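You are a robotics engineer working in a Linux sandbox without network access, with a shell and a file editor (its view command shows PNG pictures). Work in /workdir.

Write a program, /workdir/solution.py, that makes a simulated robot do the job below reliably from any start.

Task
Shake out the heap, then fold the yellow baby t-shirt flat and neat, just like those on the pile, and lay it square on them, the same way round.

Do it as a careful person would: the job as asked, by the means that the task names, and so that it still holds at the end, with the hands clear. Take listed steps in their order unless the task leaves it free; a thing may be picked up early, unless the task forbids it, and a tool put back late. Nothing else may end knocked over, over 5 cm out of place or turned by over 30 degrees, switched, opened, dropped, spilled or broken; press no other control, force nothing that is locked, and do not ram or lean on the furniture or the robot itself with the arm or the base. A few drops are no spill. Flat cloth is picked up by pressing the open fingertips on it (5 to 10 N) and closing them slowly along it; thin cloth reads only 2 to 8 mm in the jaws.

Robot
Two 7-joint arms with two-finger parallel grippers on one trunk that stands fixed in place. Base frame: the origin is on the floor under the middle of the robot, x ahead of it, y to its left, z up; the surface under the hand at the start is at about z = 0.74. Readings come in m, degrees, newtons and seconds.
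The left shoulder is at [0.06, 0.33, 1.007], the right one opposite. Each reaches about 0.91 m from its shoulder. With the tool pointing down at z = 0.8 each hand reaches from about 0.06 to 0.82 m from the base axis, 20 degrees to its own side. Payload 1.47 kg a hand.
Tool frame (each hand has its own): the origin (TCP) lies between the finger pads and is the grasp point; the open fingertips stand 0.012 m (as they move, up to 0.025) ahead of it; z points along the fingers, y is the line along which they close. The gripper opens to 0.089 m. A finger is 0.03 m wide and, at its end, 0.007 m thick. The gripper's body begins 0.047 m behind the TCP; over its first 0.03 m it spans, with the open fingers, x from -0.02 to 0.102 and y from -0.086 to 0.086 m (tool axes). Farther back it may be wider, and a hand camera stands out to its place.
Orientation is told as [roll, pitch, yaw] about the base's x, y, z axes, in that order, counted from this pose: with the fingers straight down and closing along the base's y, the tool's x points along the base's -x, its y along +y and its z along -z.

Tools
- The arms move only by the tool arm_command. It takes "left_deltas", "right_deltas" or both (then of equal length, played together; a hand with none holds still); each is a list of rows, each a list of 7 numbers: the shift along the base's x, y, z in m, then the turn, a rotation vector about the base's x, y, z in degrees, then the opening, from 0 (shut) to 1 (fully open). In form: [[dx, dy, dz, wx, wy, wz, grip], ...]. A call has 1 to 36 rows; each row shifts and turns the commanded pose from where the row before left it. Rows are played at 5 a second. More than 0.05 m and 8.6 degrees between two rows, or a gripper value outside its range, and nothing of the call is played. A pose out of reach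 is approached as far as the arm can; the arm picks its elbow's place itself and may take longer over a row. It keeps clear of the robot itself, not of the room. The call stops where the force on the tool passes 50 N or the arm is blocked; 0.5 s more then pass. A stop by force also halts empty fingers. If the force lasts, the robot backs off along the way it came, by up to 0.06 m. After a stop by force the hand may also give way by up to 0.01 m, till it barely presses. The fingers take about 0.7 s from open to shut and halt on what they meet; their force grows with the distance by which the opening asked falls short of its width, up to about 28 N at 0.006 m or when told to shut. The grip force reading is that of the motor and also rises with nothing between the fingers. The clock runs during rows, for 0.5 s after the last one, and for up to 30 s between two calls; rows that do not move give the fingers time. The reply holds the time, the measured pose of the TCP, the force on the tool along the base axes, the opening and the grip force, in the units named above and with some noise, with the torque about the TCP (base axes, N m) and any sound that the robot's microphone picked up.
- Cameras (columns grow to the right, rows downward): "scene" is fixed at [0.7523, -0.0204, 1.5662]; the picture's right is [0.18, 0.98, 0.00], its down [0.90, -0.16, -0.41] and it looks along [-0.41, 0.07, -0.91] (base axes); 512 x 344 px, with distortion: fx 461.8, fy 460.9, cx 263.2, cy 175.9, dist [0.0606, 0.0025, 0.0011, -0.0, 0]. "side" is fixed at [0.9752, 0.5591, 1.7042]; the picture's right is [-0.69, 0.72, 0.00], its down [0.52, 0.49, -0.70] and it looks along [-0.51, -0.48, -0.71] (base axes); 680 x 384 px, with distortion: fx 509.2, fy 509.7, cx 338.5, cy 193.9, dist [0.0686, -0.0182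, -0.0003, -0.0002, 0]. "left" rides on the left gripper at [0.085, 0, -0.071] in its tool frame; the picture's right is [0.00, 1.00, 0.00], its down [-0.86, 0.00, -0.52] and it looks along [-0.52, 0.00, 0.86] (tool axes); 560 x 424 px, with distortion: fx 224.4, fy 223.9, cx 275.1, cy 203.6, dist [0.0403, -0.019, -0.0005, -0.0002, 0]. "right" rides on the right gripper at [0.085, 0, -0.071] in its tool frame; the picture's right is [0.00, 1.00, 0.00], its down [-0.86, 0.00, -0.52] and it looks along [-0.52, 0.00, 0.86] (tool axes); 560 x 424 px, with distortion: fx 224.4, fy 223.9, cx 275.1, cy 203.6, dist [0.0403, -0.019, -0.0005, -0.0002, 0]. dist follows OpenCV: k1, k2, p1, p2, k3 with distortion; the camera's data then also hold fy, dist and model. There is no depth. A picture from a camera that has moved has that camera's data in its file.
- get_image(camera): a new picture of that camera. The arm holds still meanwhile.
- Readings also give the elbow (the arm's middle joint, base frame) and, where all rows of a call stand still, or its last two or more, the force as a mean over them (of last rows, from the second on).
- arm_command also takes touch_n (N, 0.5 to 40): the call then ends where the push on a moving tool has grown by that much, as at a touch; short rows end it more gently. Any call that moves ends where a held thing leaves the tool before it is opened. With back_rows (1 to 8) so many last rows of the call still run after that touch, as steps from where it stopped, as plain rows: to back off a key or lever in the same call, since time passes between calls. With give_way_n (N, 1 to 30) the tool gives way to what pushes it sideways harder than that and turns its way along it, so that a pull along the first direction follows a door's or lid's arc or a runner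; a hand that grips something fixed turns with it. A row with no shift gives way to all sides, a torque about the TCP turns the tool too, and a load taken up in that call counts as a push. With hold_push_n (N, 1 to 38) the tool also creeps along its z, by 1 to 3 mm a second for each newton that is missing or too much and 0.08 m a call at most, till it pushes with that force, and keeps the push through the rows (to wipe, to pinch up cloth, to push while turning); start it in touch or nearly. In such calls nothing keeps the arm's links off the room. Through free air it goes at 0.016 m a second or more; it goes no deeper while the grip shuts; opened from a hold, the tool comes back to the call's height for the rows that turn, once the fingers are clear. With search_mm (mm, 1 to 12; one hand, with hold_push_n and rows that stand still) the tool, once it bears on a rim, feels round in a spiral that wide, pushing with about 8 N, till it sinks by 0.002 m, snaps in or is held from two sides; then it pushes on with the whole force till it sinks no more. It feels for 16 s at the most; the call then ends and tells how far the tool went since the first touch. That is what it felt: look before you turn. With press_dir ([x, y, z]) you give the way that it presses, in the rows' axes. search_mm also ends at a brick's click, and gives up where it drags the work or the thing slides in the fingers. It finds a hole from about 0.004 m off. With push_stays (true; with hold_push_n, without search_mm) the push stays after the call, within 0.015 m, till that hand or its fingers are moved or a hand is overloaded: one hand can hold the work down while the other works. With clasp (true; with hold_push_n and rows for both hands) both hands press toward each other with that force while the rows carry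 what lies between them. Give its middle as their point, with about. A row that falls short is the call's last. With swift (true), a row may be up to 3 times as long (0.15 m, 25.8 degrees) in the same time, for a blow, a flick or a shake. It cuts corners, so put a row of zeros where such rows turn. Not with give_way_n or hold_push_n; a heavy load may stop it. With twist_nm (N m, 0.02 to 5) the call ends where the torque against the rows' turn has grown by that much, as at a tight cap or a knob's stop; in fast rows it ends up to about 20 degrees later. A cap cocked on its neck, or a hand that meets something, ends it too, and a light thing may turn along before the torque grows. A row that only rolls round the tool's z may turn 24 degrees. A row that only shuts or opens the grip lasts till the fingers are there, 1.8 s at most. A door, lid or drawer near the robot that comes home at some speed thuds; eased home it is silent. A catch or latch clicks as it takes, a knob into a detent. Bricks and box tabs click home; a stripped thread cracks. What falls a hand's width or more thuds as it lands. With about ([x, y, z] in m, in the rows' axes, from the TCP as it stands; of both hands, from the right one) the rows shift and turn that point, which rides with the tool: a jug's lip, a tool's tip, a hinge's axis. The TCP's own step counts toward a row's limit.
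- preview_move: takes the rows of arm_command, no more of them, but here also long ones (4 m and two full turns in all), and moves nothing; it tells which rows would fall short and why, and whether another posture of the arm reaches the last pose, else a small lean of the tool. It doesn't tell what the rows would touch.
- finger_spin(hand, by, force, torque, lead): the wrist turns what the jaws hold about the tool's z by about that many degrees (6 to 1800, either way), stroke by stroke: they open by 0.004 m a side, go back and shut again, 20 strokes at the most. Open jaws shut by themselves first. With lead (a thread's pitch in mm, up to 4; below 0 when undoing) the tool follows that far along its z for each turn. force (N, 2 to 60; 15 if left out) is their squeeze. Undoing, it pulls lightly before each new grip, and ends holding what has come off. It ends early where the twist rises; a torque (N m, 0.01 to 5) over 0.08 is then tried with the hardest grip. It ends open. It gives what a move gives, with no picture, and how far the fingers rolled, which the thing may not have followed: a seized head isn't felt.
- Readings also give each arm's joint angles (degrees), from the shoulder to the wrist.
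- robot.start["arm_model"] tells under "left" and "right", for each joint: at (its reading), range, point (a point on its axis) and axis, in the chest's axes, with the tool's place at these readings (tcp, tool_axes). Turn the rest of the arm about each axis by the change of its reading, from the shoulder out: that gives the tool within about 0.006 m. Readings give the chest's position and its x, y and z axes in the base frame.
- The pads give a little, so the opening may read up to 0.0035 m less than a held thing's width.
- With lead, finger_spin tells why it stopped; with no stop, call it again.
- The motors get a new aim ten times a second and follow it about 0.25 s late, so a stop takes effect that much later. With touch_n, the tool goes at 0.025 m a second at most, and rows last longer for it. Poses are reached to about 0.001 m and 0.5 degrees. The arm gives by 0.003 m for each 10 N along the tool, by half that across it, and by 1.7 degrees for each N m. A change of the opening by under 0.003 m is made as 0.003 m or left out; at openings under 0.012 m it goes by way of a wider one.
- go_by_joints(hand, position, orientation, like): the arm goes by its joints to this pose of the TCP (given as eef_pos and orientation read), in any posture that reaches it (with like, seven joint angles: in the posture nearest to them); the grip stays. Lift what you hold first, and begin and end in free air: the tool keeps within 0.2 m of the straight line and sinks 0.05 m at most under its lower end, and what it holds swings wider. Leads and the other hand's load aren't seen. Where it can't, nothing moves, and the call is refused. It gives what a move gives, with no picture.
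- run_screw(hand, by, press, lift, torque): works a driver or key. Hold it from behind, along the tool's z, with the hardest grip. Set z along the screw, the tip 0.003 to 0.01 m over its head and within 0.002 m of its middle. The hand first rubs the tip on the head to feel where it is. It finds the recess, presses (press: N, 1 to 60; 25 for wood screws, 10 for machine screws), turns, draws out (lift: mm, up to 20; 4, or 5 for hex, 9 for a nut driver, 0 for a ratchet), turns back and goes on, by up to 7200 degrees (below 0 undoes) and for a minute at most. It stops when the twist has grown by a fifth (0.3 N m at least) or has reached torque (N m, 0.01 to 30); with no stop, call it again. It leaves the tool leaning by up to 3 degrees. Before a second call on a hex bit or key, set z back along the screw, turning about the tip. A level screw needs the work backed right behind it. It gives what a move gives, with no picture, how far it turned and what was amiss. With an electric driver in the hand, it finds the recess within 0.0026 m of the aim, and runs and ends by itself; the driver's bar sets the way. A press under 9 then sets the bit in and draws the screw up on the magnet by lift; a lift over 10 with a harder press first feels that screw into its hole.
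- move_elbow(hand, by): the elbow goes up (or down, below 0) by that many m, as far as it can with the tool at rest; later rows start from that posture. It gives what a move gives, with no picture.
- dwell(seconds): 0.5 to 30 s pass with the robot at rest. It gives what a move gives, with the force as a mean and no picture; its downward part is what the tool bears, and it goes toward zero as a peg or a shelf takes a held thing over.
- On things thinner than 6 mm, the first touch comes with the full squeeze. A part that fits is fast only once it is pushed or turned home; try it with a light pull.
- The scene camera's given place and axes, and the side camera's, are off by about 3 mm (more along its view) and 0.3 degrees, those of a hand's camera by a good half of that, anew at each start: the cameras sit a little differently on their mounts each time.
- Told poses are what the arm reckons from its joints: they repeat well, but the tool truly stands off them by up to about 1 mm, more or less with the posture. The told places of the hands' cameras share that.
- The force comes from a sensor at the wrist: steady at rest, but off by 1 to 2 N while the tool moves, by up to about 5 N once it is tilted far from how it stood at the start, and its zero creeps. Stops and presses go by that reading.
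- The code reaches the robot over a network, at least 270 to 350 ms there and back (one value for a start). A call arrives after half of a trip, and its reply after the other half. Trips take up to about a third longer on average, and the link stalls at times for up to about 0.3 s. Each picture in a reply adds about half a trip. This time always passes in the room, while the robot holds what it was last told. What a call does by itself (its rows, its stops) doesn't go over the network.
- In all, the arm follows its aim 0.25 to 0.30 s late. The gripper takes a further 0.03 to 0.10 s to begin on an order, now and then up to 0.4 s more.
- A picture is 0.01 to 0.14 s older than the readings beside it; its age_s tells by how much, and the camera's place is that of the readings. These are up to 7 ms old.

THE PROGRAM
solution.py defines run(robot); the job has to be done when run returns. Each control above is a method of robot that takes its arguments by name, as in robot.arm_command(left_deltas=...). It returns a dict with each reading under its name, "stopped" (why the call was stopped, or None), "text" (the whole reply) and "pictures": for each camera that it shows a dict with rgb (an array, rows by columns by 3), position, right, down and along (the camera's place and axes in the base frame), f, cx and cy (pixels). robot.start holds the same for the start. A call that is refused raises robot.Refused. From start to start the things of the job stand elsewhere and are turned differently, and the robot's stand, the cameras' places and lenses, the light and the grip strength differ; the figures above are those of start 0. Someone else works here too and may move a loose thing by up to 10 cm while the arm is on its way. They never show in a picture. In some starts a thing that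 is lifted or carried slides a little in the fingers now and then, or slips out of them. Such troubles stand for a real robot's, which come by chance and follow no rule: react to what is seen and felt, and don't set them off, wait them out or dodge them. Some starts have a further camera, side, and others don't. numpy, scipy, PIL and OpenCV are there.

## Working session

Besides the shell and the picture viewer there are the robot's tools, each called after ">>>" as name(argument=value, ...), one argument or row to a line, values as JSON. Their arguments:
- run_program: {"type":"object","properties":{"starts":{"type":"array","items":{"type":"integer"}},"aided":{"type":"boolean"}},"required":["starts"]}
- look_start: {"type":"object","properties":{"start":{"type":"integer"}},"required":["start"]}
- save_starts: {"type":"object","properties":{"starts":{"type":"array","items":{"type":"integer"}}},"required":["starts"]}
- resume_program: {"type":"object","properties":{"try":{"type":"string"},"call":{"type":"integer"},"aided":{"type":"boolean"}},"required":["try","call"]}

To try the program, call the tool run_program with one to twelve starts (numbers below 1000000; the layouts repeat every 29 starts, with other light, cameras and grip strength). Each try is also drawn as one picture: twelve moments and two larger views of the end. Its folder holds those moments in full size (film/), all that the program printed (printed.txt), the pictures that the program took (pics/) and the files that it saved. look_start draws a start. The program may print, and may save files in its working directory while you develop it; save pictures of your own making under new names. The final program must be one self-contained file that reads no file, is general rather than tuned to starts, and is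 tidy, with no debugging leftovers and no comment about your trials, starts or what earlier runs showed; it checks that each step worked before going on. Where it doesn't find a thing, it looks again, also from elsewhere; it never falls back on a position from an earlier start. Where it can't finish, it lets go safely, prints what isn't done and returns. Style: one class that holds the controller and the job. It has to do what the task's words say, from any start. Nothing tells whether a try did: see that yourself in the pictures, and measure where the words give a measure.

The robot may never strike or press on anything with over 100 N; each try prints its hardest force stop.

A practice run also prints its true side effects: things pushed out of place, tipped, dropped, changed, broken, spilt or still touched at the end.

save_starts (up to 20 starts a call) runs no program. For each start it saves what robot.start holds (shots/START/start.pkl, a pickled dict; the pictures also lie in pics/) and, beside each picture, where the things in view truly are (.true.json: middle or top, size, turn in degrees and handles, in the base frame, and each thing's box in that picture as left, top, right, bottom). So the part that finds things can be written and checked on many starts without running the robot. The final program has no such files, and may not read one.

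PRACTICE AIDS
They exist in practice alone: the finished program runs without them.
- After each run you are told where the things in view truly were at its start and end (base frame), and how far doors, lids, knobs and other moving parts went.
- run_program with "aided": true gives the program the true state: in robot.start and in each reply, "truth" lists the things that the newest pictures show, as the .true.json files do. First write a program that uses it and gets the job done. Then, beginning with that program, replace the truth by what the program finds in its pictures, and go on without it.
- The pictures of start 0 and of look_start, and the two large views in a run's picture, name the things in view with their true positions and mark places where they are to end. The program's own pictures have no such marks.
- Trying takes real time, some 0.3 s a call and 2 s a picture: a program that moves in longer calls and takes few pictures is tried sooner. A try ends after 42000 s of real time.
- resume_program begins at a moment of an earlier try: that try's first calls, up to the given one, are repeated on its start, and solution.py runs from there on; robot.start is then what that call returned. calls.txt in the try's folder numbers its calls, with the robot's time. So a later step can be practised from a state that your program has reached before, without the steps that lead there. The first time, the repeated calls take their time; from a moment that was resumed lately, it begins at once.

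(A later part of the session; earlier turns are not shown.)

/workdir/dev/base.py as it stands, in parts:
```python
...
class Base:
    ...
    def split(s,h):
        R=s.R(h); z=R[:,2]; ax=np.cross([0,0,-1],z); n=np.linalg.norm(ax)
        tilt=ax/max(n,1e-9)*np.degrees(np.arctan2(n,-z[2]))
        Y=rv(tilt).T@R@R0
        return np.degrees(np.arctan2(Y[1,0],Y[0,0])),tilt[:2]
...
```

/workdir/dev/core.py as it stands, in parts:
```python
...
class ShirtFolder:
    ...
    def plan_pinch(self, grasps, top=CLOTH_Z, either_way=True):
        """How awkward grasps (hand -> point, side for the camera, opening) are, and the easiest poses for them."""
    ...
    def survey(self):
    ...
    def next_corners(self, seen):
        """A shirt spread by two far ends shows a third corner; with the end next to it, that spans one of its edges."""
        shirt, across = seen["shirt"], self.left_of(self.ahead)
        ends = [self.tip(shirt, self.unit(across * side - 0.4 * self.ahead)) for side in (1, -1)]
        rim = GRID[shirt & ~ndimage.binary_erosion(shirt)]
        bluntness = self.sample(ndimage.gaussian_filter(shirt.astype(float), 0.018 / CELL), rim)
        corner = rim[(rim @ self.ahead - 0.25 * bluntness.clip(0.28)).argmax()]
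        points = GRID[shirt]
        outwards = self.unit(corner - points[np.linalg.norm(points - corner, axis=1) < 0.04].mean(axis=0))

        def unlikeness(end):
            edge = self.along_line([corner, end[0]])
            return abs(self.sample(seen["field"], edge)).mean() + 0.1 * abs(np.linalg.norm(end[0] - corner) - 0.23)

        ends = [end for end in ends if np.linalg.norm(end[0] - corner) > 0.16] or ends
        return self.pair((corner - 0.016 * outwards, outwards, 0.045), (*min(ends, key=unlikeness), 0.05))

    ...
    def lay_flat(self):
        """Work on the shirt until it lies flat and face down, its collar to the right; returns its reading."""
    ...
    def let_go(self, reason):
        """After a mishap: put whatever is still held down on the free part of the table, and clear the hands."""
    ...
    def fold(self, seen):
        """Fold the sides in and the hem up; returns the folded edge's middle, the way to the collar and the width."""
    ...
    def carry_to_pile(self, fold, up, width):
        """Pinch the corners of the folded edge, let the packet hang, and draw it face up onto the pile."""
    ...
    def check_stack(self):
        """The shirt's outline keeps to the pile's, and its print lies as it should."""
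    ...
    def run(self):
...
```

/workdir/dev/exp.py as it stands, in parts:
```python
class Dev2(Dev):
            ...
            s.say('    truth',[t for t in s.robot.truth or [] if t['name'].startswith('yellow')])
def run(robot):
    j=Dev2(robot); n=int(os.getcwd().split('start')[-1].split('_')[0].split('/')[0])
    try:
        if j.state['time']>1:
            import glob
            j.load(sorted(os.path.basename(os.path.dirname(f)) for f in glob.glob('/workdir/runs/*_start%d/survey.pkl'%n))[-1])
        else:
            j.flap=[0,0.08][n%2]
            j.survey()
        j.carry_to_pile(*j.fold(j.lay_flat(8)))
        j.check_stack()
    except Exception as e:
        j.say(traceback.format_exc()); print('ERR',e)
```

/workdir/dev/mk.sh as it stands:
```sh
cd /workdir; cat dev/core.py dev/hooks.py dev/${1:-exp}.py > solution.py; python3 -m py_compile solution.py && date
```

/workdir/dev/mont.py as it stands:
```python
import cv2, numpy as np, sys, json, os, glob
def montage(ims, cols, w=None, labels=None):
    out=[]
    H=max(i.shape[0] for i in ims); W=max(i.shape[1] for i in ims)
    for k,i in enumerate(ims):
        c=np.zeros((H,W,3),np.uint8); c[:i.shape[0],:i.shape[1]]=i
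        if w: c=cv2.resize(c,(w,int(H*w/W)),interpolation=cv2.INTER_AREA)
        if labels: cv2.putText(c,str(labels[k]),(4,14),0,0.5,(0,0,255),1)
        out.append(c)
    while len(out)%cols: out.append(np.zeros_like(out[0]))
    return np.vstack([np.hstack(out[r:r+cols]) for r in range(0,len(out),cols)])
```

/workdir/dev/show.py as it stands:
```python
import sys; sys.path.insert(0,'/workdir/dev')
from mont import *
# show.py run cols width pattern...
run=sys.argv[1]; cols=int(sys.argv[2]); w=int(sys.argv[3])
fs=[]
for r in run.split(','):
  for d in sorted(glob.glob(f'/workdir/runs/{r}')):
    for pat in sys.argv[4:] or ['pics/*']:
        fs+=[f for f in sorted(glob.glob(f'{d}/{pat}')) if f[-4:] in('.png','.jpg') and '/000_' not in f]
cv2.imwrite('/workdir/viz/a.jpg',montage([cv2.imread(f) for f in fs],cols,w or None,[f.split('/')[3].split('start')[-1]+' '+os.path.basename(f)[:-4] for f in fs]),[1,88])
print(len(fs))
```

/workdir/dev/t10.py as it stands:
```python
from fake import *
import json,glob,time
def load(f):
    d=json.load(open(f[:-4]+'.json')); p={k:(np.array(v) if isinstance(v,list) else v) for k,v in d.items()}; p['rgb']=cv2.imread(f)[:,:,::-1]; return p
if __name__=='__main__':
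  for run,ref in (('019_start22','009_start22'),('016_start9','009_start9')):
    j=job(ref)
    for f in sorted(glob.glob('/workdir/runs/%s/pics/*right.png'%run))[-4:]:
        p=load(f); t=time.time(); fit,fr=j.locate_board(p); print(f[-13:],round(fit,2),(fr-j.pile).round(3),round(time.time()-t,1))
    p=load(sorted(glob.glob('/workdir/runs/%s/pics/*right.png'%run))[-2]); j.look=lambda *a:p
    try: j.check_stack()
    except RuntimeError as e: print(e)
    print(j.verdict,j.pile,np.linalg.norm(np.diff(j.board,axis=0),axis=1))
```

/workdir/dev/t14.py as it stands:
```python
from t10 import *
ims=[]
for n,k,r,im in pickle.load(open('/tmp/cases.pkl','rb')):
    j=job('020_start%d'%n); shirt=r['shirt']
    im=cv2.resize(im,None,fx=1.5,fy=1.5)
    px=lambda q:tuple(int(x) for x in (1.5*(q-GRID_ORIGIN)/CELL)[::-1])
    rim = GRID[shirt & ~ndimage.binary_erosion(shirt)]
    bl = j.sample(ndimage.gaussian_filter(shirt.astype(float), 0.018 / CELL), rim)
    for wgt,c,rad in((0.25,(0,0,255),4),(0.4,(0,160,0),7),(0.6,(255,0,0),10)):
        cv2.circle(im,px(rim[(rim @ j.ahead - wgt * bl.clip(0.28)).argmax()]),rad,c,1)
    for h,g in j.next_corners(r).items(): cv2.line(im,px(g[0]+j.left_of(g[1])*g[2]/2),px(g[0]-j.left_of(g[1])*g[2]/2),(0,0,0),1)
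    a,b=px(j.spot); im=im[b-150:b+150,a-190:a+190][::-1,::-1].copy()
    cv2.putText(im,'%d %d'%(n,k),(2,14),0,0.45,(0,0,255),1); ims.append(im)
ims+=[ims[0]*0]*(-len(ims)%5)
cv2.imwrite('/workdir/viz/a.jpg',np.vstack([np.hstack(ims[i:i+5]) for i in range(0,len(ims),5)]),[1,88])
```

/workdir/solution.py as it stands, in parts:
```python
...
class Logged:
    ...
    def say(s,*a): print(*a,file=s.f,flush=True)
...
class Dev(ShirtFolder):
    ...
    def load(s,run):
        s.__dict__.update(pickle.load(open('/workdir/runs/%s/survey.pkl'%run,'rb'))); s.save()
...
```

View /workdir/viz/a.jpg

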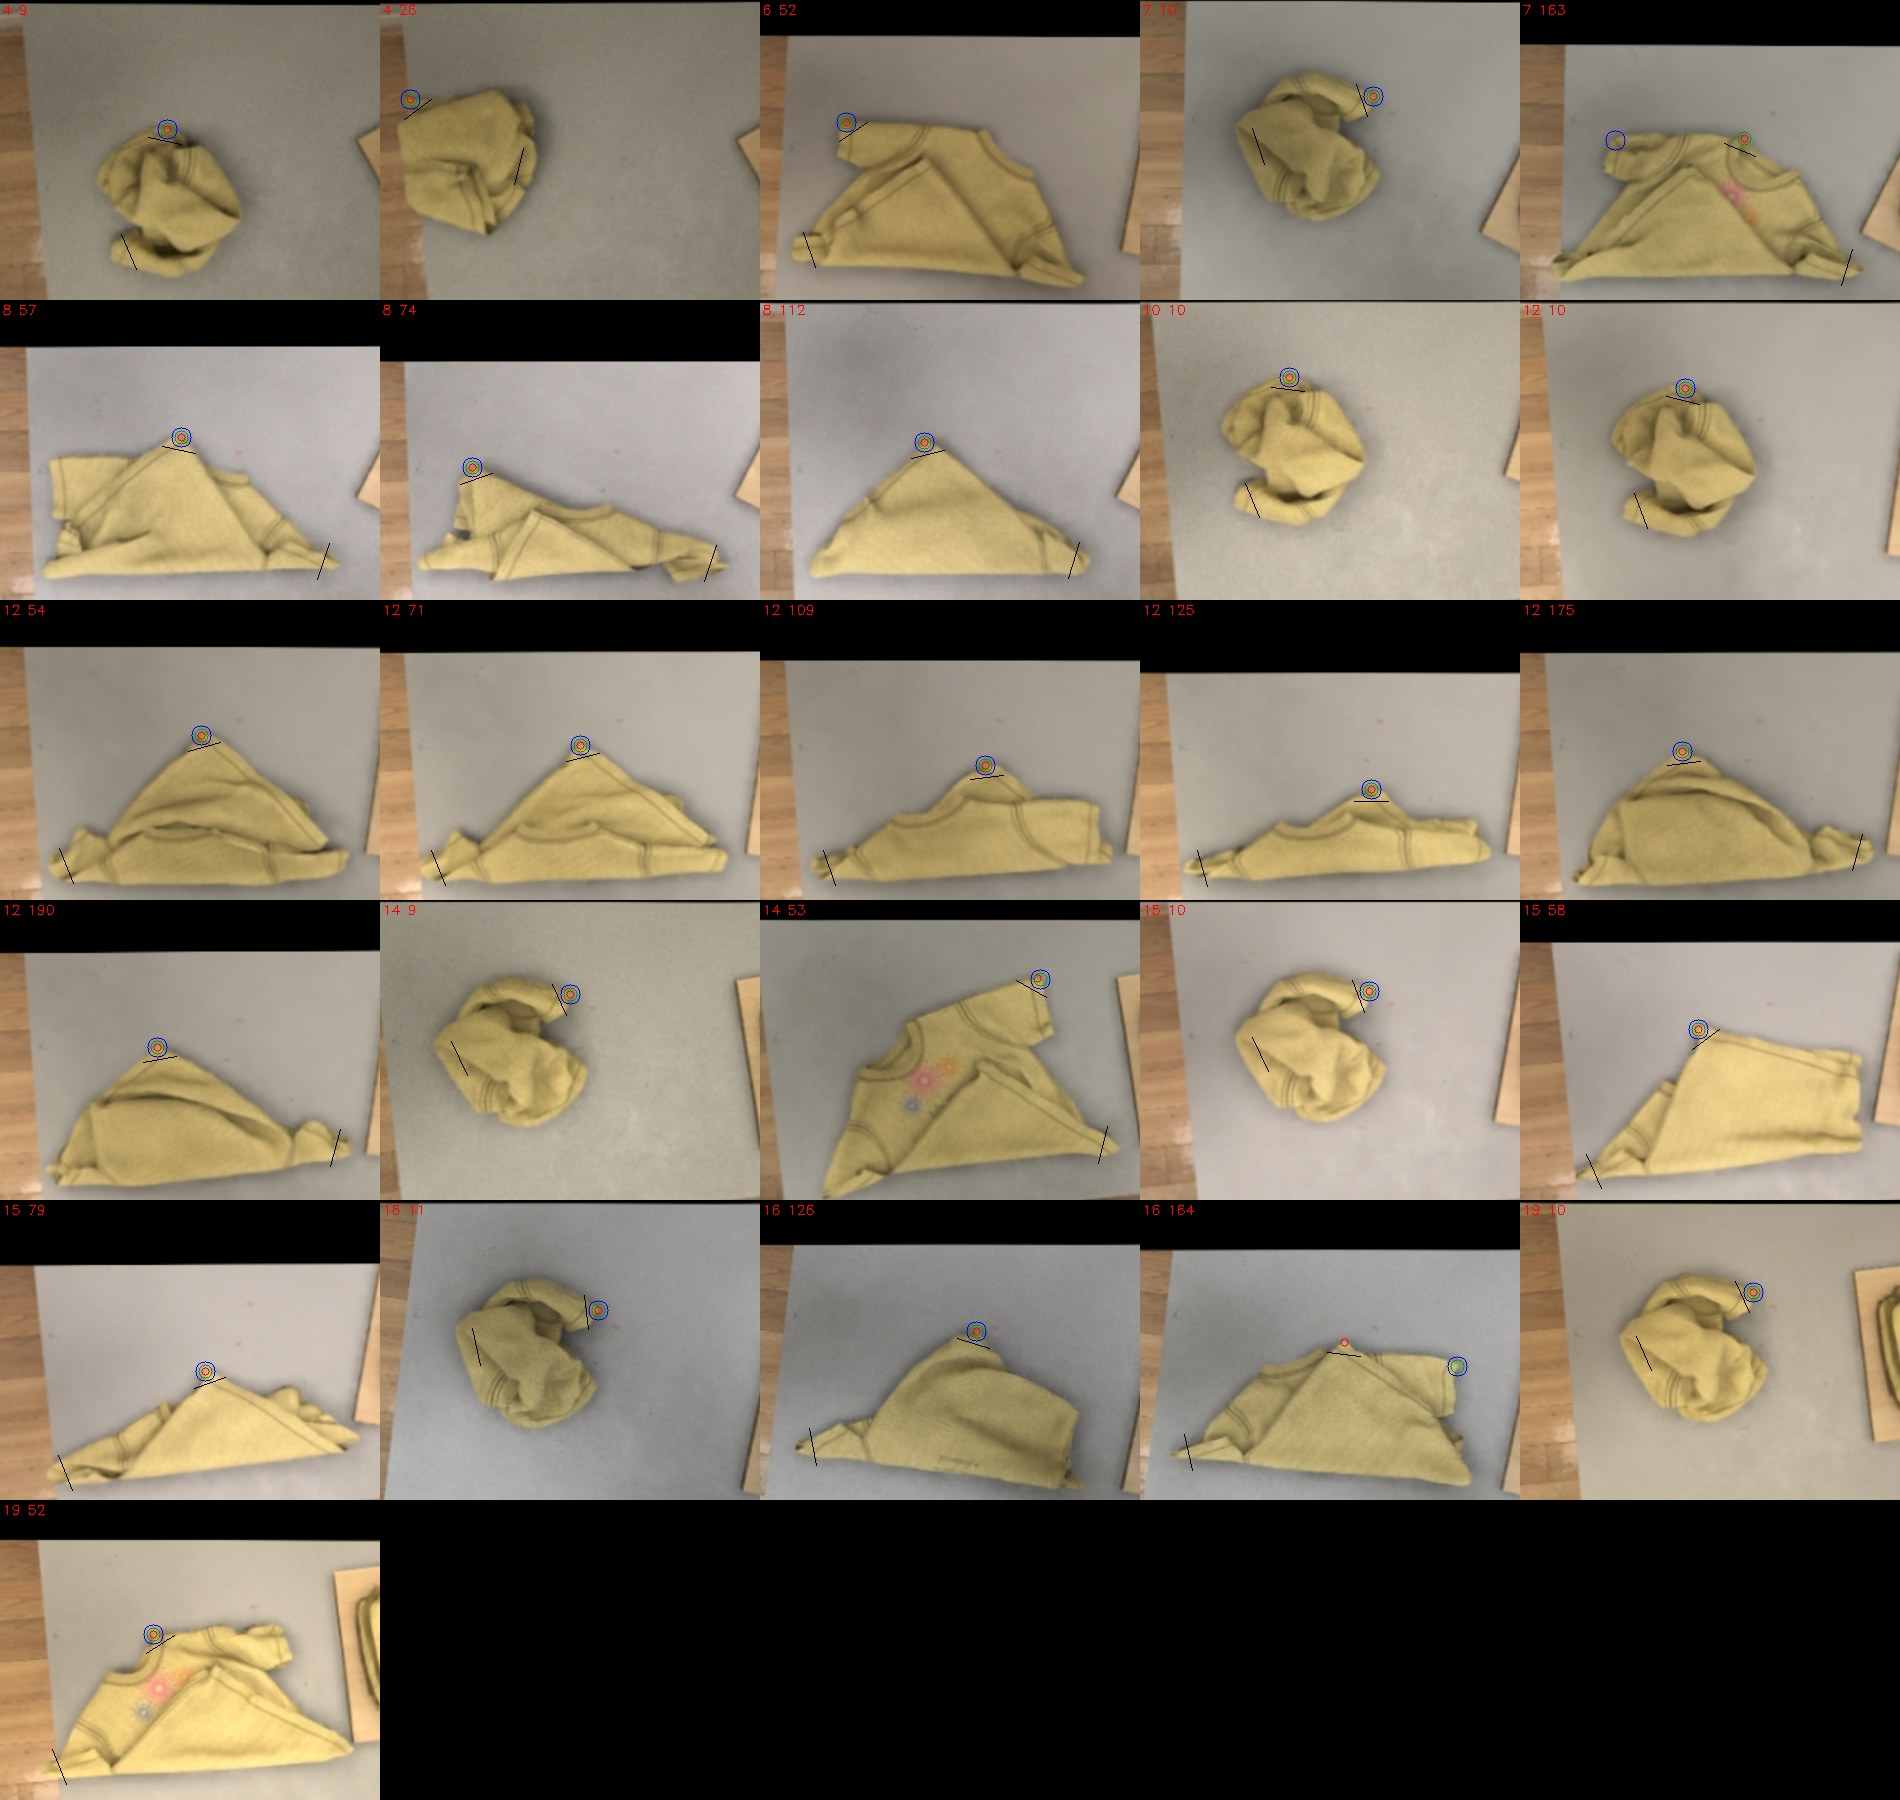

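```bash
cd /workdir/dev; python3 - <<'E'
s=open('core.py').read()
s=s.replace("""        corner = rim[(rim @ self.ahead - 0.25 * bluntness.clip(0.28)).argmax()]
""","""        detour = sum(np.linalg.norm(rim - end[0], axis=1) for end in ends)
        corner = rim[(detour + 0.25 * rim @ self.ahead - 0.3 * bluntness.clip(0.28)).argmax()]
""")
s=s.replace("if np.linalg.norm(end[0] - corner) > 0.16] or ends","if np.linalg.norm(end[0] - corner) > 0.135] or ends")
open('core.py','w').write(s)
s=open('t14.py').read()
s=s.replace("    j=job(","    if k<30: continue\n    j=job(").replace("(0,0,0),1)","(0,0,255),2)").replace("for wgt,c,rad in((0.25,(0,0,255),4),(0.4,(0,160,0),7),(0.6,(255,0,0),10))","for wgt,c,rad in()").replace("'%d %d'%(n,k)","'%d %d c%.0f'%(n,k,j.plan_pinch(j.next_corners(r))[0])")
open('t14.py','w').write(s)
E
python3 t14.py
```

```text
(no output)
```

View /workdir/viz/a.jpg

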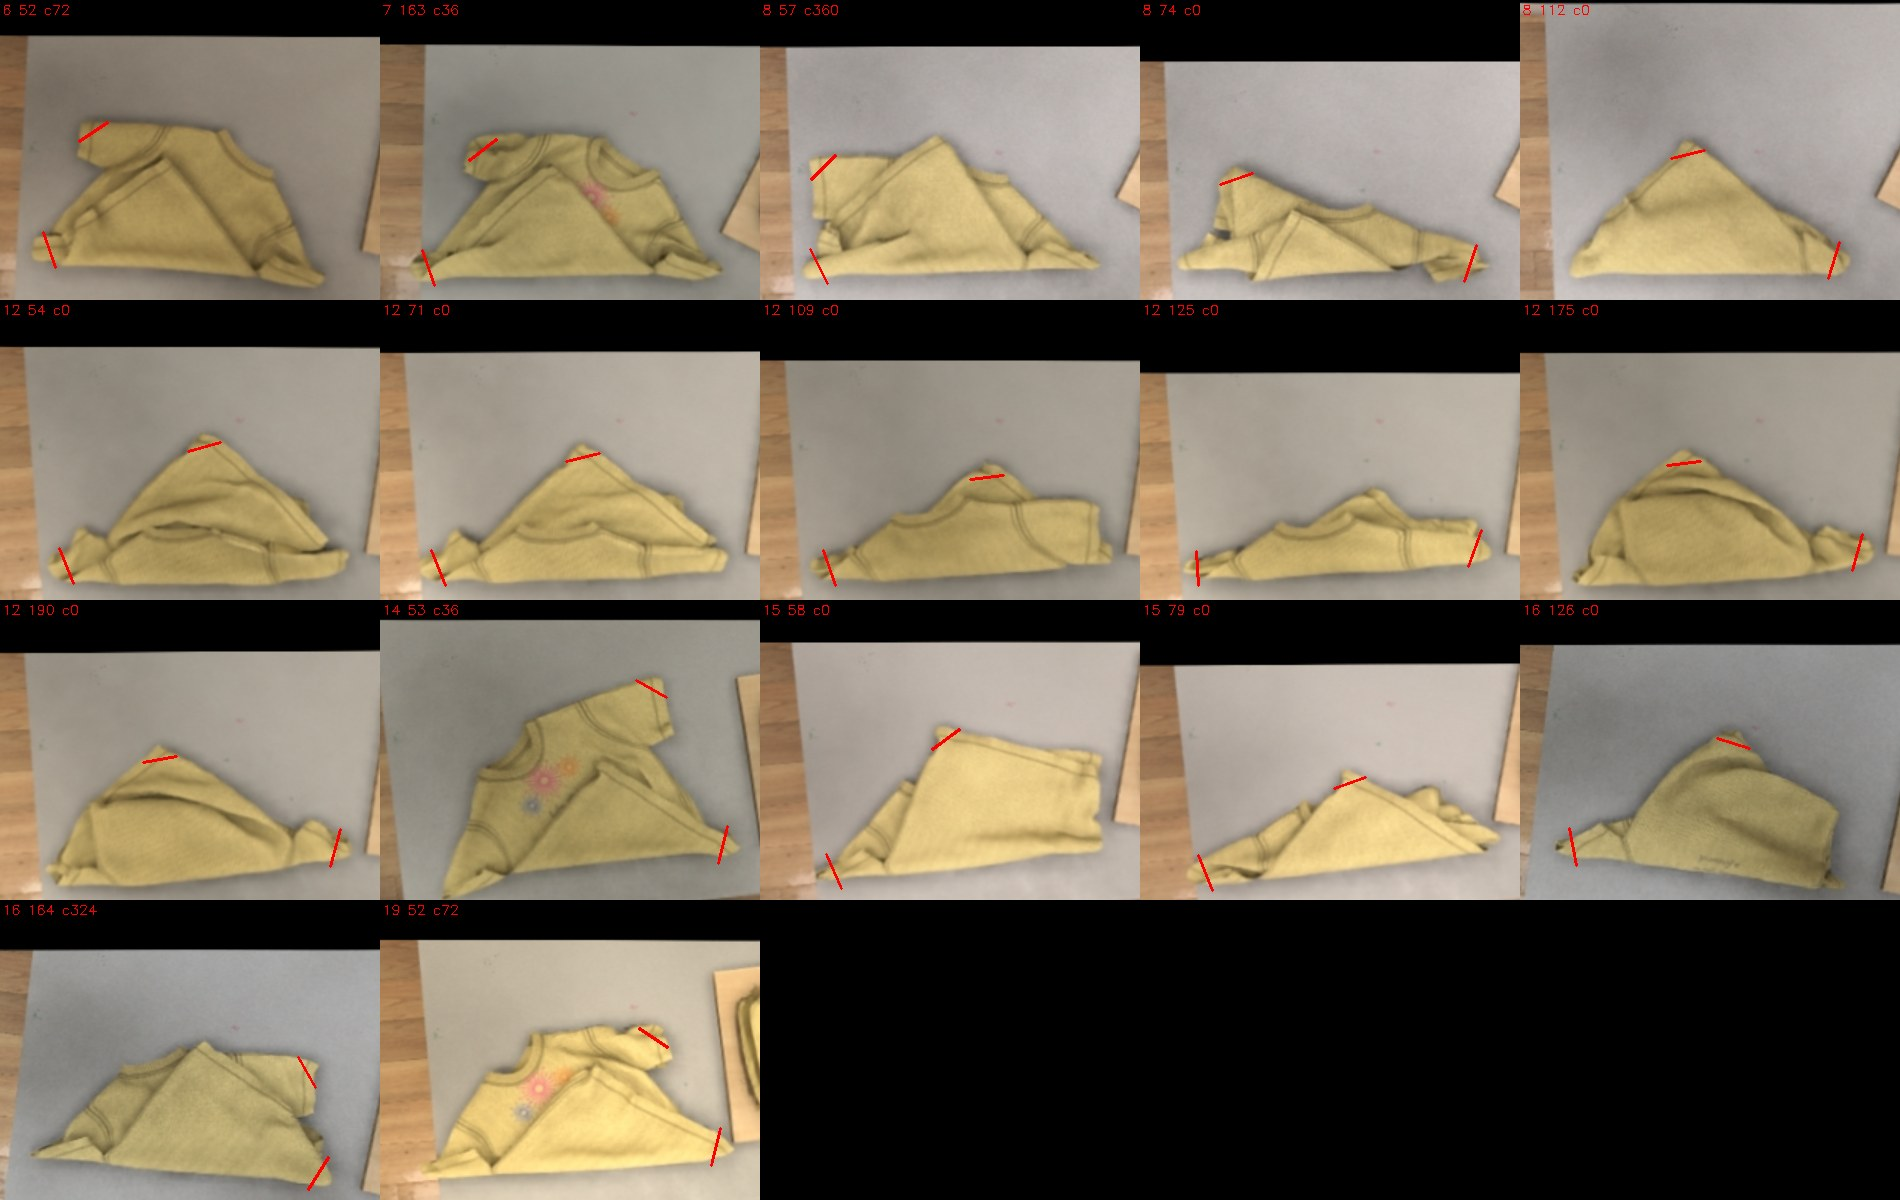

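```bash
cd /workdir/dev; sed -i 's/detour + 0.25 \* rim @ self.ahead/detour + 0.5 * rim @ self.ahead/' core.py
python3 - <<'E'
s=open('exp.py').read()
a=s.index("def run(robot):")
s=s[:a]+'''def run(robot):
    j=Dev2(robot); n=int(os.getcwd().split('start')[-1].split('_')[0].split('/')[0])
    try:
        if j.state['time']>1:
            import glob
            j.load(sorted(os.path.basename(os.path.dirname(f)) for f in glob.glob('/workdir/runs/*_start%d/survey.pkl'%n))[-1])
        else:
            j.survey()
        for _ in range(3):
            try:
                j.carry_to_pile(*j.fold(j.lay_flat()))
                break
            except (RuntimeError,robot.Refused) as e:
                j.let_go(e)
        else: return
        j.check_stack()
    except Exception as e:
        j.say(traceback.format_exc()); print('ERR',repr(e))
'''
open('exp.py','w').write(s)
E
python3 t14.py; sh mk.sh; python3 t12.py; grep -n "WALL" /workdir/solution.py
```

```text
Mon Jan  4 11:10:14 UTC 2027
1045:WALL=6000
1053:            if time.time()-s.t0>WALL or s.n>520: raise Watchdog()
```

>>> run_program(
  starts=[7,11,12,18,19,20,21,23,24,25,26,27],
  aided=true,
)

```text
start 7: the program ran to its end; ended at 432 s after 146 calls; force stops 0; side effects: bt tee is still touched; picture: runs/021_start7/film.png
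truly, at the start (base frame, m): yellow baby t-shirt middle [0.566, 0.022, 0.762], its own corners (two of the hem, then the upper outer ends) [[0.538, -0.024, 0.742], [0.509, 0.036, 0.742], [0.538, 0.071, 0.741], [0.631, -0.057, 0.741]], the middle of its top edge [0.559, 0.051, 0.77], 28% lying open; folded baby t-shirt middle [0.498, -0.354, 0.779], turned -115.0 degrees; folded baby t-shirt middle [0.506, -0.358, 0.759], turned -118.0 degrees; display board middle [0.505, -0.352, 0.744], turned -117.0 degrees
truly, at the end (base frame, m): yellow baby t-shirt middle [0.505, -0.02, 0.746], its own corners (two of the hem, then the upper outer ends) [[0.622, -0.157, 0.743], [0.633, 0.089, 0.741], [0.439, 0.188, 0.752], [0.44, -0.207, 0.742]], the middle of its top edge [0.509, -0.013, 0.746], 66% lying open; folded baby t-shirt middle [0.506, -0.358, 0.759], turned -118.0 degrees; display board middle [0.505, -0.352, 0.744], turned -117.0 degrees; folded baby t-shirt middle [0.498, -0.354, 0.779], turned -115.0 degrees
ERR Watchdog()

start 11: the program ran to its end; ended at 466 s after 160 calls; force stops 0; side effects: bt tee is still touched; picture: runs/021_start11/film.png
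truly, at the start (base frame, m): yellow baby t-shirt middle [0.533, 0.302, 0.771], its own corners (two of the hem, then the upper outer ends) [[0.582, 0.336, 0.742], [0.539, 0.325, 0.742], [0.447, 0.34, 0.744], [0.57, 0.203, 0.741]], the middle of its top edge [0.458, 0.248, 0.75], 25% lying open; folded baby t-shirt middle [0.523, -0.131, 0.779], turned -84.0 degrees; folded baby t-shirt middle [0.531, -0.129, 0.759], turned -87.0 degrees; display board middle [0.528, -0.126, 0.744], turned -86.0 degrees
truly, at the end (base frame, m): yellow baby t-shirt middle [0.458, 0.229, 0.748], its own corners (two of the hem, then the upper outer ends) [[0.58, 0.186, 0.742], [0.416, 0.016, 0.753], [0.592, 0.188, 0.742], [0.484, 0.386, 0.742]], the middle of its top edge [0.461, 0.357, 0.742], 47% lying open; folded baby t-shirt middle [0.531, -0.129, 0.759], turned -87.0 degrees; display board middle [0.528, -0.126, 0.744], turned -86.0 degrees; folded baby t-shirt middle [0.523, -0.131, 0.779], turned -84.0 degrees
Starting over: the cloth is out of reach
Starting over: the cloth is out of reach
ERR Watchdog()

start 12: the program ran to its end; ended at 428 s after 145 calls; force stops 0; side effects: bt tee is still touched; picture: runs/021_start12/film.png
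truly, at the start (base frame, m): yellow baby t-shirt middle [0.512, -0.094, 0.762], its own corners (two of the hem, then the upper outer ends) [[0.536, -0.045, 0.742], [0.57, -0.103, 0.742], [0.545, -0.14, 0.741], [0.44, -0.021, 0.741]], the middle of its top edge [0.522, -0.123, 0.77], 28% lying open; folded baby t-shirt middle [0.486, -0.477, 0.779], turned -97.0 degrees; folded baby t-shirt middle [0.495, -0.482, 0.759], turned -100.0 degrees; display board middle [0.492, -0.473, 0.744], turned -98.0 degrees
truly, at the end (base frame, m): yellow baby t-shirt middle [0.491, -0.145, 1.111], its own corners (two of the hem, then the upper outer ends) [[0.442, -0.096, 1.026], [0.477, 0.007, 1.176], [0.481, -0.092, 0.961], [0.484, -0.259, 1.133]], the middle of its top edge [0.513, -0.257, 1.078], 25% lying open
ERR Watchdog()

start 18: the program ran to its end; ended at 459 s after 150 calls; force stops 0; side effects: bt tee is still touched; picture: runs/021_start18/film.png
truly, at the start (base frame, m): yellow baby t-shirt middle [0.579, 0.039, 0.762], its own corners (two of the hem, then the upper outer ends) [[0.552, -0.008, 0.742], [0.522, 0.052, 0.742], [0.551, 0.087, 0.741], [0.645, -0.04, 0.741]], the middle of its top edge [0.572, 0.068, 0.77], 28% lying open; folded baby t-shirt middle [0.576, -0.388, 0.779], turned -80.0 degrees; folded baby t-shirt middle [0.584, -0.377, 0.759], turned -82.0 degrees; display board middle [0.58, -0.382, 0.744], turned -81.0 degrees
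truly, at the end (base frame, m): yellow baby t-shirt middle [0.554, -0.001, 0.748], its own corners (two of the hem, then the upper outer ends) [[0.633, 0.173, 0.749], [0.702, -0.001, 0.741], [0.586, -0.126, 0.742], [0.451, 0.005, 0.76]], the middle of its top edge [0.438, -0.075, 0.742], 73% lying open; folded baby t-shirt middle [0.584, -0.377, 0.759], turned -82.0 degrees; display board middle [0.58, -0.382, 0.744], turned -81.0 degrees; folded baby t-shirt middle [0.576, -0.388, 0.779], turned -80.0 degrees
Starting over: the right hand holds no cloth
ERR Watchdog()

start 19: the program ran to its end; ended at 428 s after 146 calls; force stops 0; side effects: bt tee is still touched; picture: runs/021_start19/film.png
truly, at the start (base frame, m): yellow baby t-shirt middle [0.566, 0.098, 0.762], its own corners (two of the hem, then the upper outer ends) [[0.543, 0.049, 0.742], [0.508, 0.106, 0.742], [0.533, 0.144, 0.741], [0.639, 0.026, 0.741]], the middle of its top edge [0.556, 0.127, 0.77], 28% lying open; folded baby t-shirt middle [0.558, -0.238, 0.779], turned -82.0 degrees; folded baby t-shirt middle [0.566, -0.232, 0.759], turned -85.0 degrees; display board middle [0.562, -0.232, 0.744], turned -83.0 degrees
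truly, at the end (base frame, m): yellow baby t-shirt middle [0.547, 0.149, 0.745], its own corners (two of the hem, then the upper outer ends) [[0.586, 0.136, 0.741], [0.607, -0.006, 0.758], [0.55, 0.034, 0.747], [0.532, 0.295, 0.646]], the middle of its top edge [0.54, 0.186, 0.742], 47% lying open; folded baby t-shirt middle [0.566, -0.232, 0.759], turned -85.0 degrees; display board middle [0.562, -0.232, 0.744], turned -83.0 degrees; folded baby t-shirt middle [0.558, -0.238, 0.779], turned -82.0 degrees
ERR Watchdog()

start 20: the program ran to its end; ended at 441 s after 151 calls; force stops 0; side effects: none; picture: runs/021_start20/film.png
truly, at the start (base frame, m): yellow baby t-shirt middle [0.478, 0.091, 0.771], its own corners (two of the hem, then the upper outer ends) [[0.533, 0.114, 0.742], [0.489, 0.113, 0.742], [0.402, 0.147, 0.744], [0.492, -0.014, 0.741]], the middle of its top edge [0.392, 0.055, 0.75], 25% lying open; folded baby t-shirt middle [0.438, -0.303, 0.779], turned -89.0 degrees; folded baby t-shirt middle [0.448, -0.295, 0.759], turned -91.0 degrees; display board middle [0.443, -0.298, 0.744], turned -90.0 degrees
truly, at the end (base frame, m): yellow baby t-shirt middle [0.51, 0.037, 0.747], its own corners (two of the hem, then the upper outer ends) [[0.69, -0.009, 0.742], [0.637, 0.187, 0.746], [0.387, 0.138, 0.741], [0.491, -0.084, 0.741]], the middle of its top edge [0.357, 0.019, 0.742], 81% lying open; folded baby t-shirt middle [0.448, -0.295, 0.759], turned -91.0 degrees
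ERR Watchdog()

start 21: the program ran to its end; ended at 411 s after 137 calls; force stops 0; side effects: bt tee is still touched; picture: runs/021_start21/film.png
truly, at the start (base frame, m): yellow baby t-shirt middle [0.545, 0.001, 0.771], its own corners (two of the hem, then the upper outer ends) [[0.594, 0.034, 0.742], [0.551, 0.024, 0.742], [0.459, 0.04, 0.744], [0.58, -0.099, 0.741]], the middle of its top edge [0.469, -0.052, 0.75], 25% lying open; folded baby t-shirt middle [0.531, -0.412, 0.779], turned -86.0 degrees; folded baby t-shirt middle [0.539, -0.411, 0.759], turned -89.0 degrees; display board middle [0.536, -0.407, 0.744], turned -87.0 degrees
truly, at the end (base frame, m): yellow baby t-shirt middle [0.478, -0.061, 0.749], its own corners (two of the hem, then the upper outer ends) [[0.403, 0.13, 0.753], [0.552, -0.034, 0.761], [0.436, -0.287, 0.766], [0.602, 0.059, 0.745]], the middle of its top edge [0.566, -0.146, 0.748], 58% lying open; folded baby t-shirt middle [0.539, -0.411, 0.759], turned -89.0 degrees; display board middle [0.536, -0.407, 0.744], turned -87.0 degrees; folded baby t-shirt middle [0.531, -0.412, 0.779], turned -86.0 degrees
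ERR Watchdog()

start 23: the program ran to its end; ended at 476 s after 157 calls; force stops 0; side effects: bt tee is still touched; picture: runs/021_start23/film.png
truly, at the start (base frame, m): yellow baby t-shirt middle [0.549, -0.037, 0.762], its own corners (two of the hem, then the upper outer ends) [[0.582, 0.007, 0.742], [0.605, -0.056, 0.742], [0.573, -0.087, 0.741], [0.492, 0.049, 0.741]], the middle of its top edge [0.553, -0.066, 0.77], 28% lying open; folded baby t-shirt middle [0.5, -0.416, 0.779], turned -95.0 degrees; folded baby t-shirt middle [0.508, -0.413, 0.759], turned -98.0 degrees
truly, at the end (base frame, m): yellow baby t-shirt middle [0.555, 0.058, 0.777], its own corners (two of the hem, then the upper outer ends) [[0.608, 0.001, 0.77], [0.538, -0.08, 0.742], [0.549, 0.029, 0.746], [0.573, 0.142, 0.879]], the middle of its top edge [0.621, 0.092, 0.754], 33% lying open; folded baby t-shirt middle [0.5, -0.416, 0.779], turned -95.0 degrees; folded baby t-shirt middle [0.508, -0.413, 0.759], turned -98.0 degrees; display board middle [0.506, -0.411, 0.744], turned -96.0 degrees
ERR Watchdog()

start 24: the program ran to its end; ended at 482 s after 173 calls; force stops 0; side effects: bt tee is still touched; picture: runs/021_start24/film.png
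truly, at the start (base frame, m): yellow baby t-shirt middle [0.577, 0.021, 0.771], its own corners (two of the hem, then the upper outer ends) [[0.63, 0.048, 0.742], [0.586, 0.044, 0.742], [0.497, 0.072, 0.744], [0.599, -0.082, 0.741]], the middle of its top edge [0.494, -0.021, 0.75], 25% lying open; folded baby t-shirt middle [0.547, -0.404, 0.779], turned -117.0 degrees; folded baby t-shirt middle [0.554, -0.408, 0.759], turned -120.0 degrees; display board middle [0.554, -0.403, 0.744], turned -118.0 degrees
truly, at the end (base frame, m): yellow baby t-shirt middle [0.563, -0.117, 0.776], its own corners (two of the hem, then the upper outer ends) [[0.616, -0.152, 0.744], [0.573, -0.277, 0.857], [0.596, -0.103, 0.744], [0.612, 0.042, 0.746]], the middle of its top edge [0.518, -0.073, 0.741], 37% lying open; folded baby t-shirt middle [0.547, -0.404, 0.779], turned -117.0 degrees; folded baby t-shirt middle [0.554, -0.408, 0.759], turned -120.0 degrees; display board middle [0.554, -0.403, 0.744], turned -118.0 degrees
Starting over: the cloth is out of reach
ERR Watchdog()

start 25: the program ran to its end; ended at 440 s after 142 calls; force stops 0; side effects: bt tee is still touched; picture: runs/021_start25/film.png
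truly, at the start (base frame, m): yellow baby t-shirt middle [0.549, 0.046, 0.762], its own corners (two of the hem, then the upper outer ends) [[0.574, 0.095, 0.742], [0.607, 0.037, 0.742], [0.581, 0.0, 0.741], [0.479, 0.121, 0.741]], the middle of its top edge [0.558, 0.018, 0.77], 28% lying open; folded baby t-shirt middle [0.518, -0.319, 0.779], turned -54.0 degrees; folded baby t-shirt middle [0.521, -0.311, 0.759], turned -57.0 degrees; display board middle [0.519, -0.312, 0.744], turned -55.0 degrees
truly, at the end (base frame, m): yellow baby t-shirt middle [0.555, 0.02, 0.748], its own corners (two of the hem, then the upper outer ends) [[0.454, 0.193, 0.755], [0.675, 0.161, 0.742], [0.737, -0.091, 0.75], [0.431, -0.016, 0.748]], the middle of its top edge [0.562, -0.008, 0.744], 68% lying open; folded baby t-shirt middle [0.521, -0.311, 0.759], turned -57.0 degrees; display board middle [0.519, -0.312, 0.744], turned -55.0 degrees; folded baby t-shirt middle [0.518, -0.319, 0.779], turned -54.0 degrees
ERR Watchdog()

start 26: the program ran to its end; ended at 415 s after 140 calls; force stops 0; side effects: bt tee is still touched; picture: runs/021_start26/film.png
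truly, at the start (base frame, m): yellow baby t-shirt middle [0.562, -0.037, 0.762], its own corners (two of the hem, then the upper outer ends) [[0.592, 0.008, 0.742], [0.618, -0.054, 0.742], [0.588, -0.087, 0.741], [0.5, 0.045, 0.741]], the middle of its top edge [0.568, -0.067, 0.77], 28% lying open; folded baby t-shirt middle [0.499, -0.412, 0.779], turned -70.0 degrees; folded baby t-shirt middle [0.505, -0.4, 0.759], turned -73.0 degrees; display board middle [0.502, -0.406, 0.744], turned -72.0 degrees
truly, at the end (base frame, m): yellow baby t-shirt middle [0.566, 0.066, 0.772], its own corners (two of the hem, then the upper outer ends) [[0.555, -0.028, 0.742], [0.597, 0.088, 0.748], [0.576, 0.156, 0.872], [0.51, -0.096, 0.767]], the middle of its top edge [0.572, 0.075, 0.758], 31% lying open; folded baby t-shirt middle [0.505, -0.4, 0.759], turned -73.0 degrees; display board middle [0.502, -0.406, 0.744], turned -72.0 degrees; folded baby t-shirt middle [0.499, -0.412, 0.779], turned -70.0 degrees
ERR Watchdog()

start 27: the program ran to its end; ended at 426 s after 142 calls; force stops 0; side effects: bt tee is still touched; picture: runs/021_start27/film.png
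truly, at the start (base frame, m): yellow baby t-shirt middle [0.468, -0.034, 0.771], its own corners (two of the hem, then the upper outer ends) [[0.52, -0.005, 0.742], [0.476, -0.011, 0.742], [0.386, 0.012, 0.744], [0.495, -0.136, 0.741]], the middle of its top edge [0.388, -0.08, 0.75], 25% lying open; folded baby t-shirt middle [0.464, -0.417, 0.779], turned -107.0 degrees; folded baby t-shirt middle [0.473, -0.423, 0.759], turned -110.0 degrees; display board middle [0.471, -0.414, 0.744], turned -108.0 degrees
truly, at the end (base frame, m): yellow baby t-shirt middle [0.529, -0.101, 1.115], its own corners (two of the hem, then the upper outer ends) [[0.558, -0.048, 0.972], [0.541, -0.149, 0.952], [0.515, -0.057, 1.064], [0.544, -0.083, 1.102]], the middle of its top edge [0.525, -0.067, 1.262], 14% lying open
ERR Watchdog()
```

```bash
cd /workdir; for d in runs/021_*; do echo $d $(grep -E "STEP|LETGO" $d/log.txt | awk '{printf "%s:%s ", $2,$3}'); done; python3 dev/show.py '021_start7,021_start11,021_start12,021_start18' 7 270 'v*_read.jpg'
```

```text
runs/021_start11 heap:t11 hem:t109 side:t142 hem:t174 the:cloth hem:t191 the:cloth heap:t206 corners:t316 heap:t354 corners:t452
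runs/021_start12 heap:t13 corners:t106 heap:t143 hem:t237 side:t274 side:t313 heap:t356
runs/021_start18 heap:t12 corners:t112 hem:t146 hem:t185 heap:t220 hem:t320 side:t356 hem:t394 the:right hem:t413 heap:t444
runs/021_start19 heap:t10 corners:t111 heap:t150 hem:t253 hem:t293 side:t334 heap:t384
runs/021_start20 heap:t12 corners:t112 heap:t155 hem:t252 side:t287 side:t322 hem:t365 hem:t396 side:t436
runs/021_start21 heap:t13 corners:t109 heap:t151 hem:t243 side:t285 heap:t325
runs/021_start23 heap:t13 hem:t109 side:t145 side:t177 side:t219 hem:t260 side:t298 side:t335 hem:t376 hem:t412 heap:t448
runs/021_start24 heap:t12 corners:t110 the:cloth heap:t132 hem:t225 side:t267 side:t304 side:t344 hem:t389 hem:t425 heap:t459
runs/021_start25 heap:t12 hem:t112 side:t150 hem:t191 hem:t228 heap:t274 hem:t373 side:t410
runs/021_start26 heap:t13 corners:t108 heap:t147 corners:t245 heap:t283 heap:t375
runs/021_start27 heap:t13 corners:t101 corners:t146 heap:t194 hem:t290 side:t333 hem:t378 heap:t413
runs/021_start7 heap:t11 hem:t110 side:t150 heap:t192 corners:t281 heap:t321 hem:t418
33
```

View /workdir/viz/a.jpg

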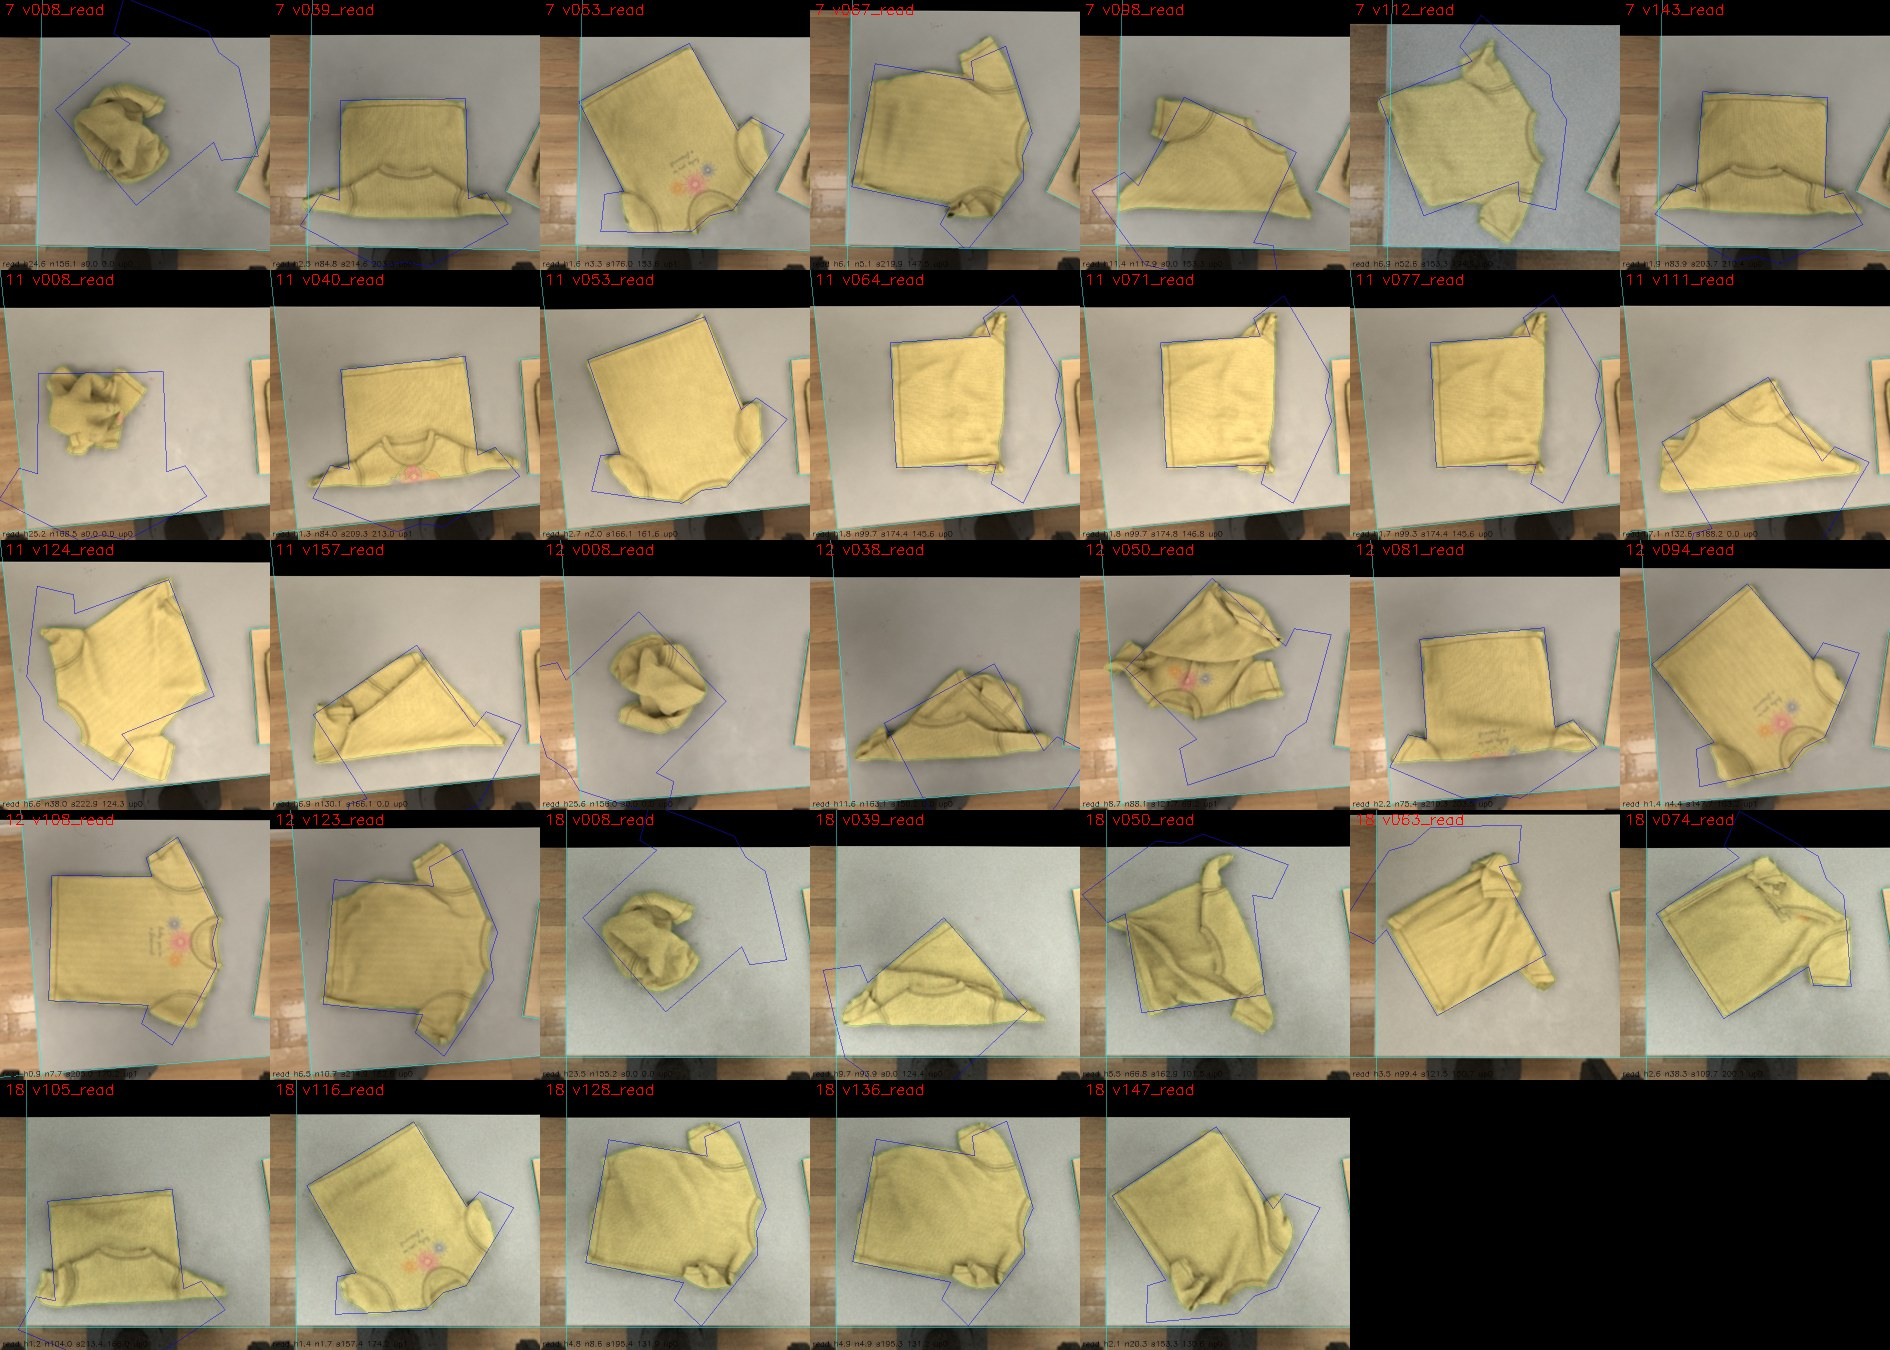

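```bash
cd /workdir; python3 dev/show.py '021_start19,021_start20,021_start21,021_start23' 7 270 'v0[3-9]*_read.jpg' 'v1*_read.jpg'; cp viz/a.jpg viz/b.jpg;  python3 dev/show.py '021_start24,021_start25,021_start26,021_start27' 7 270 'v0[3-9]*_read.jpg' 'v1*_read.jpg'
```

```text
29
28
```

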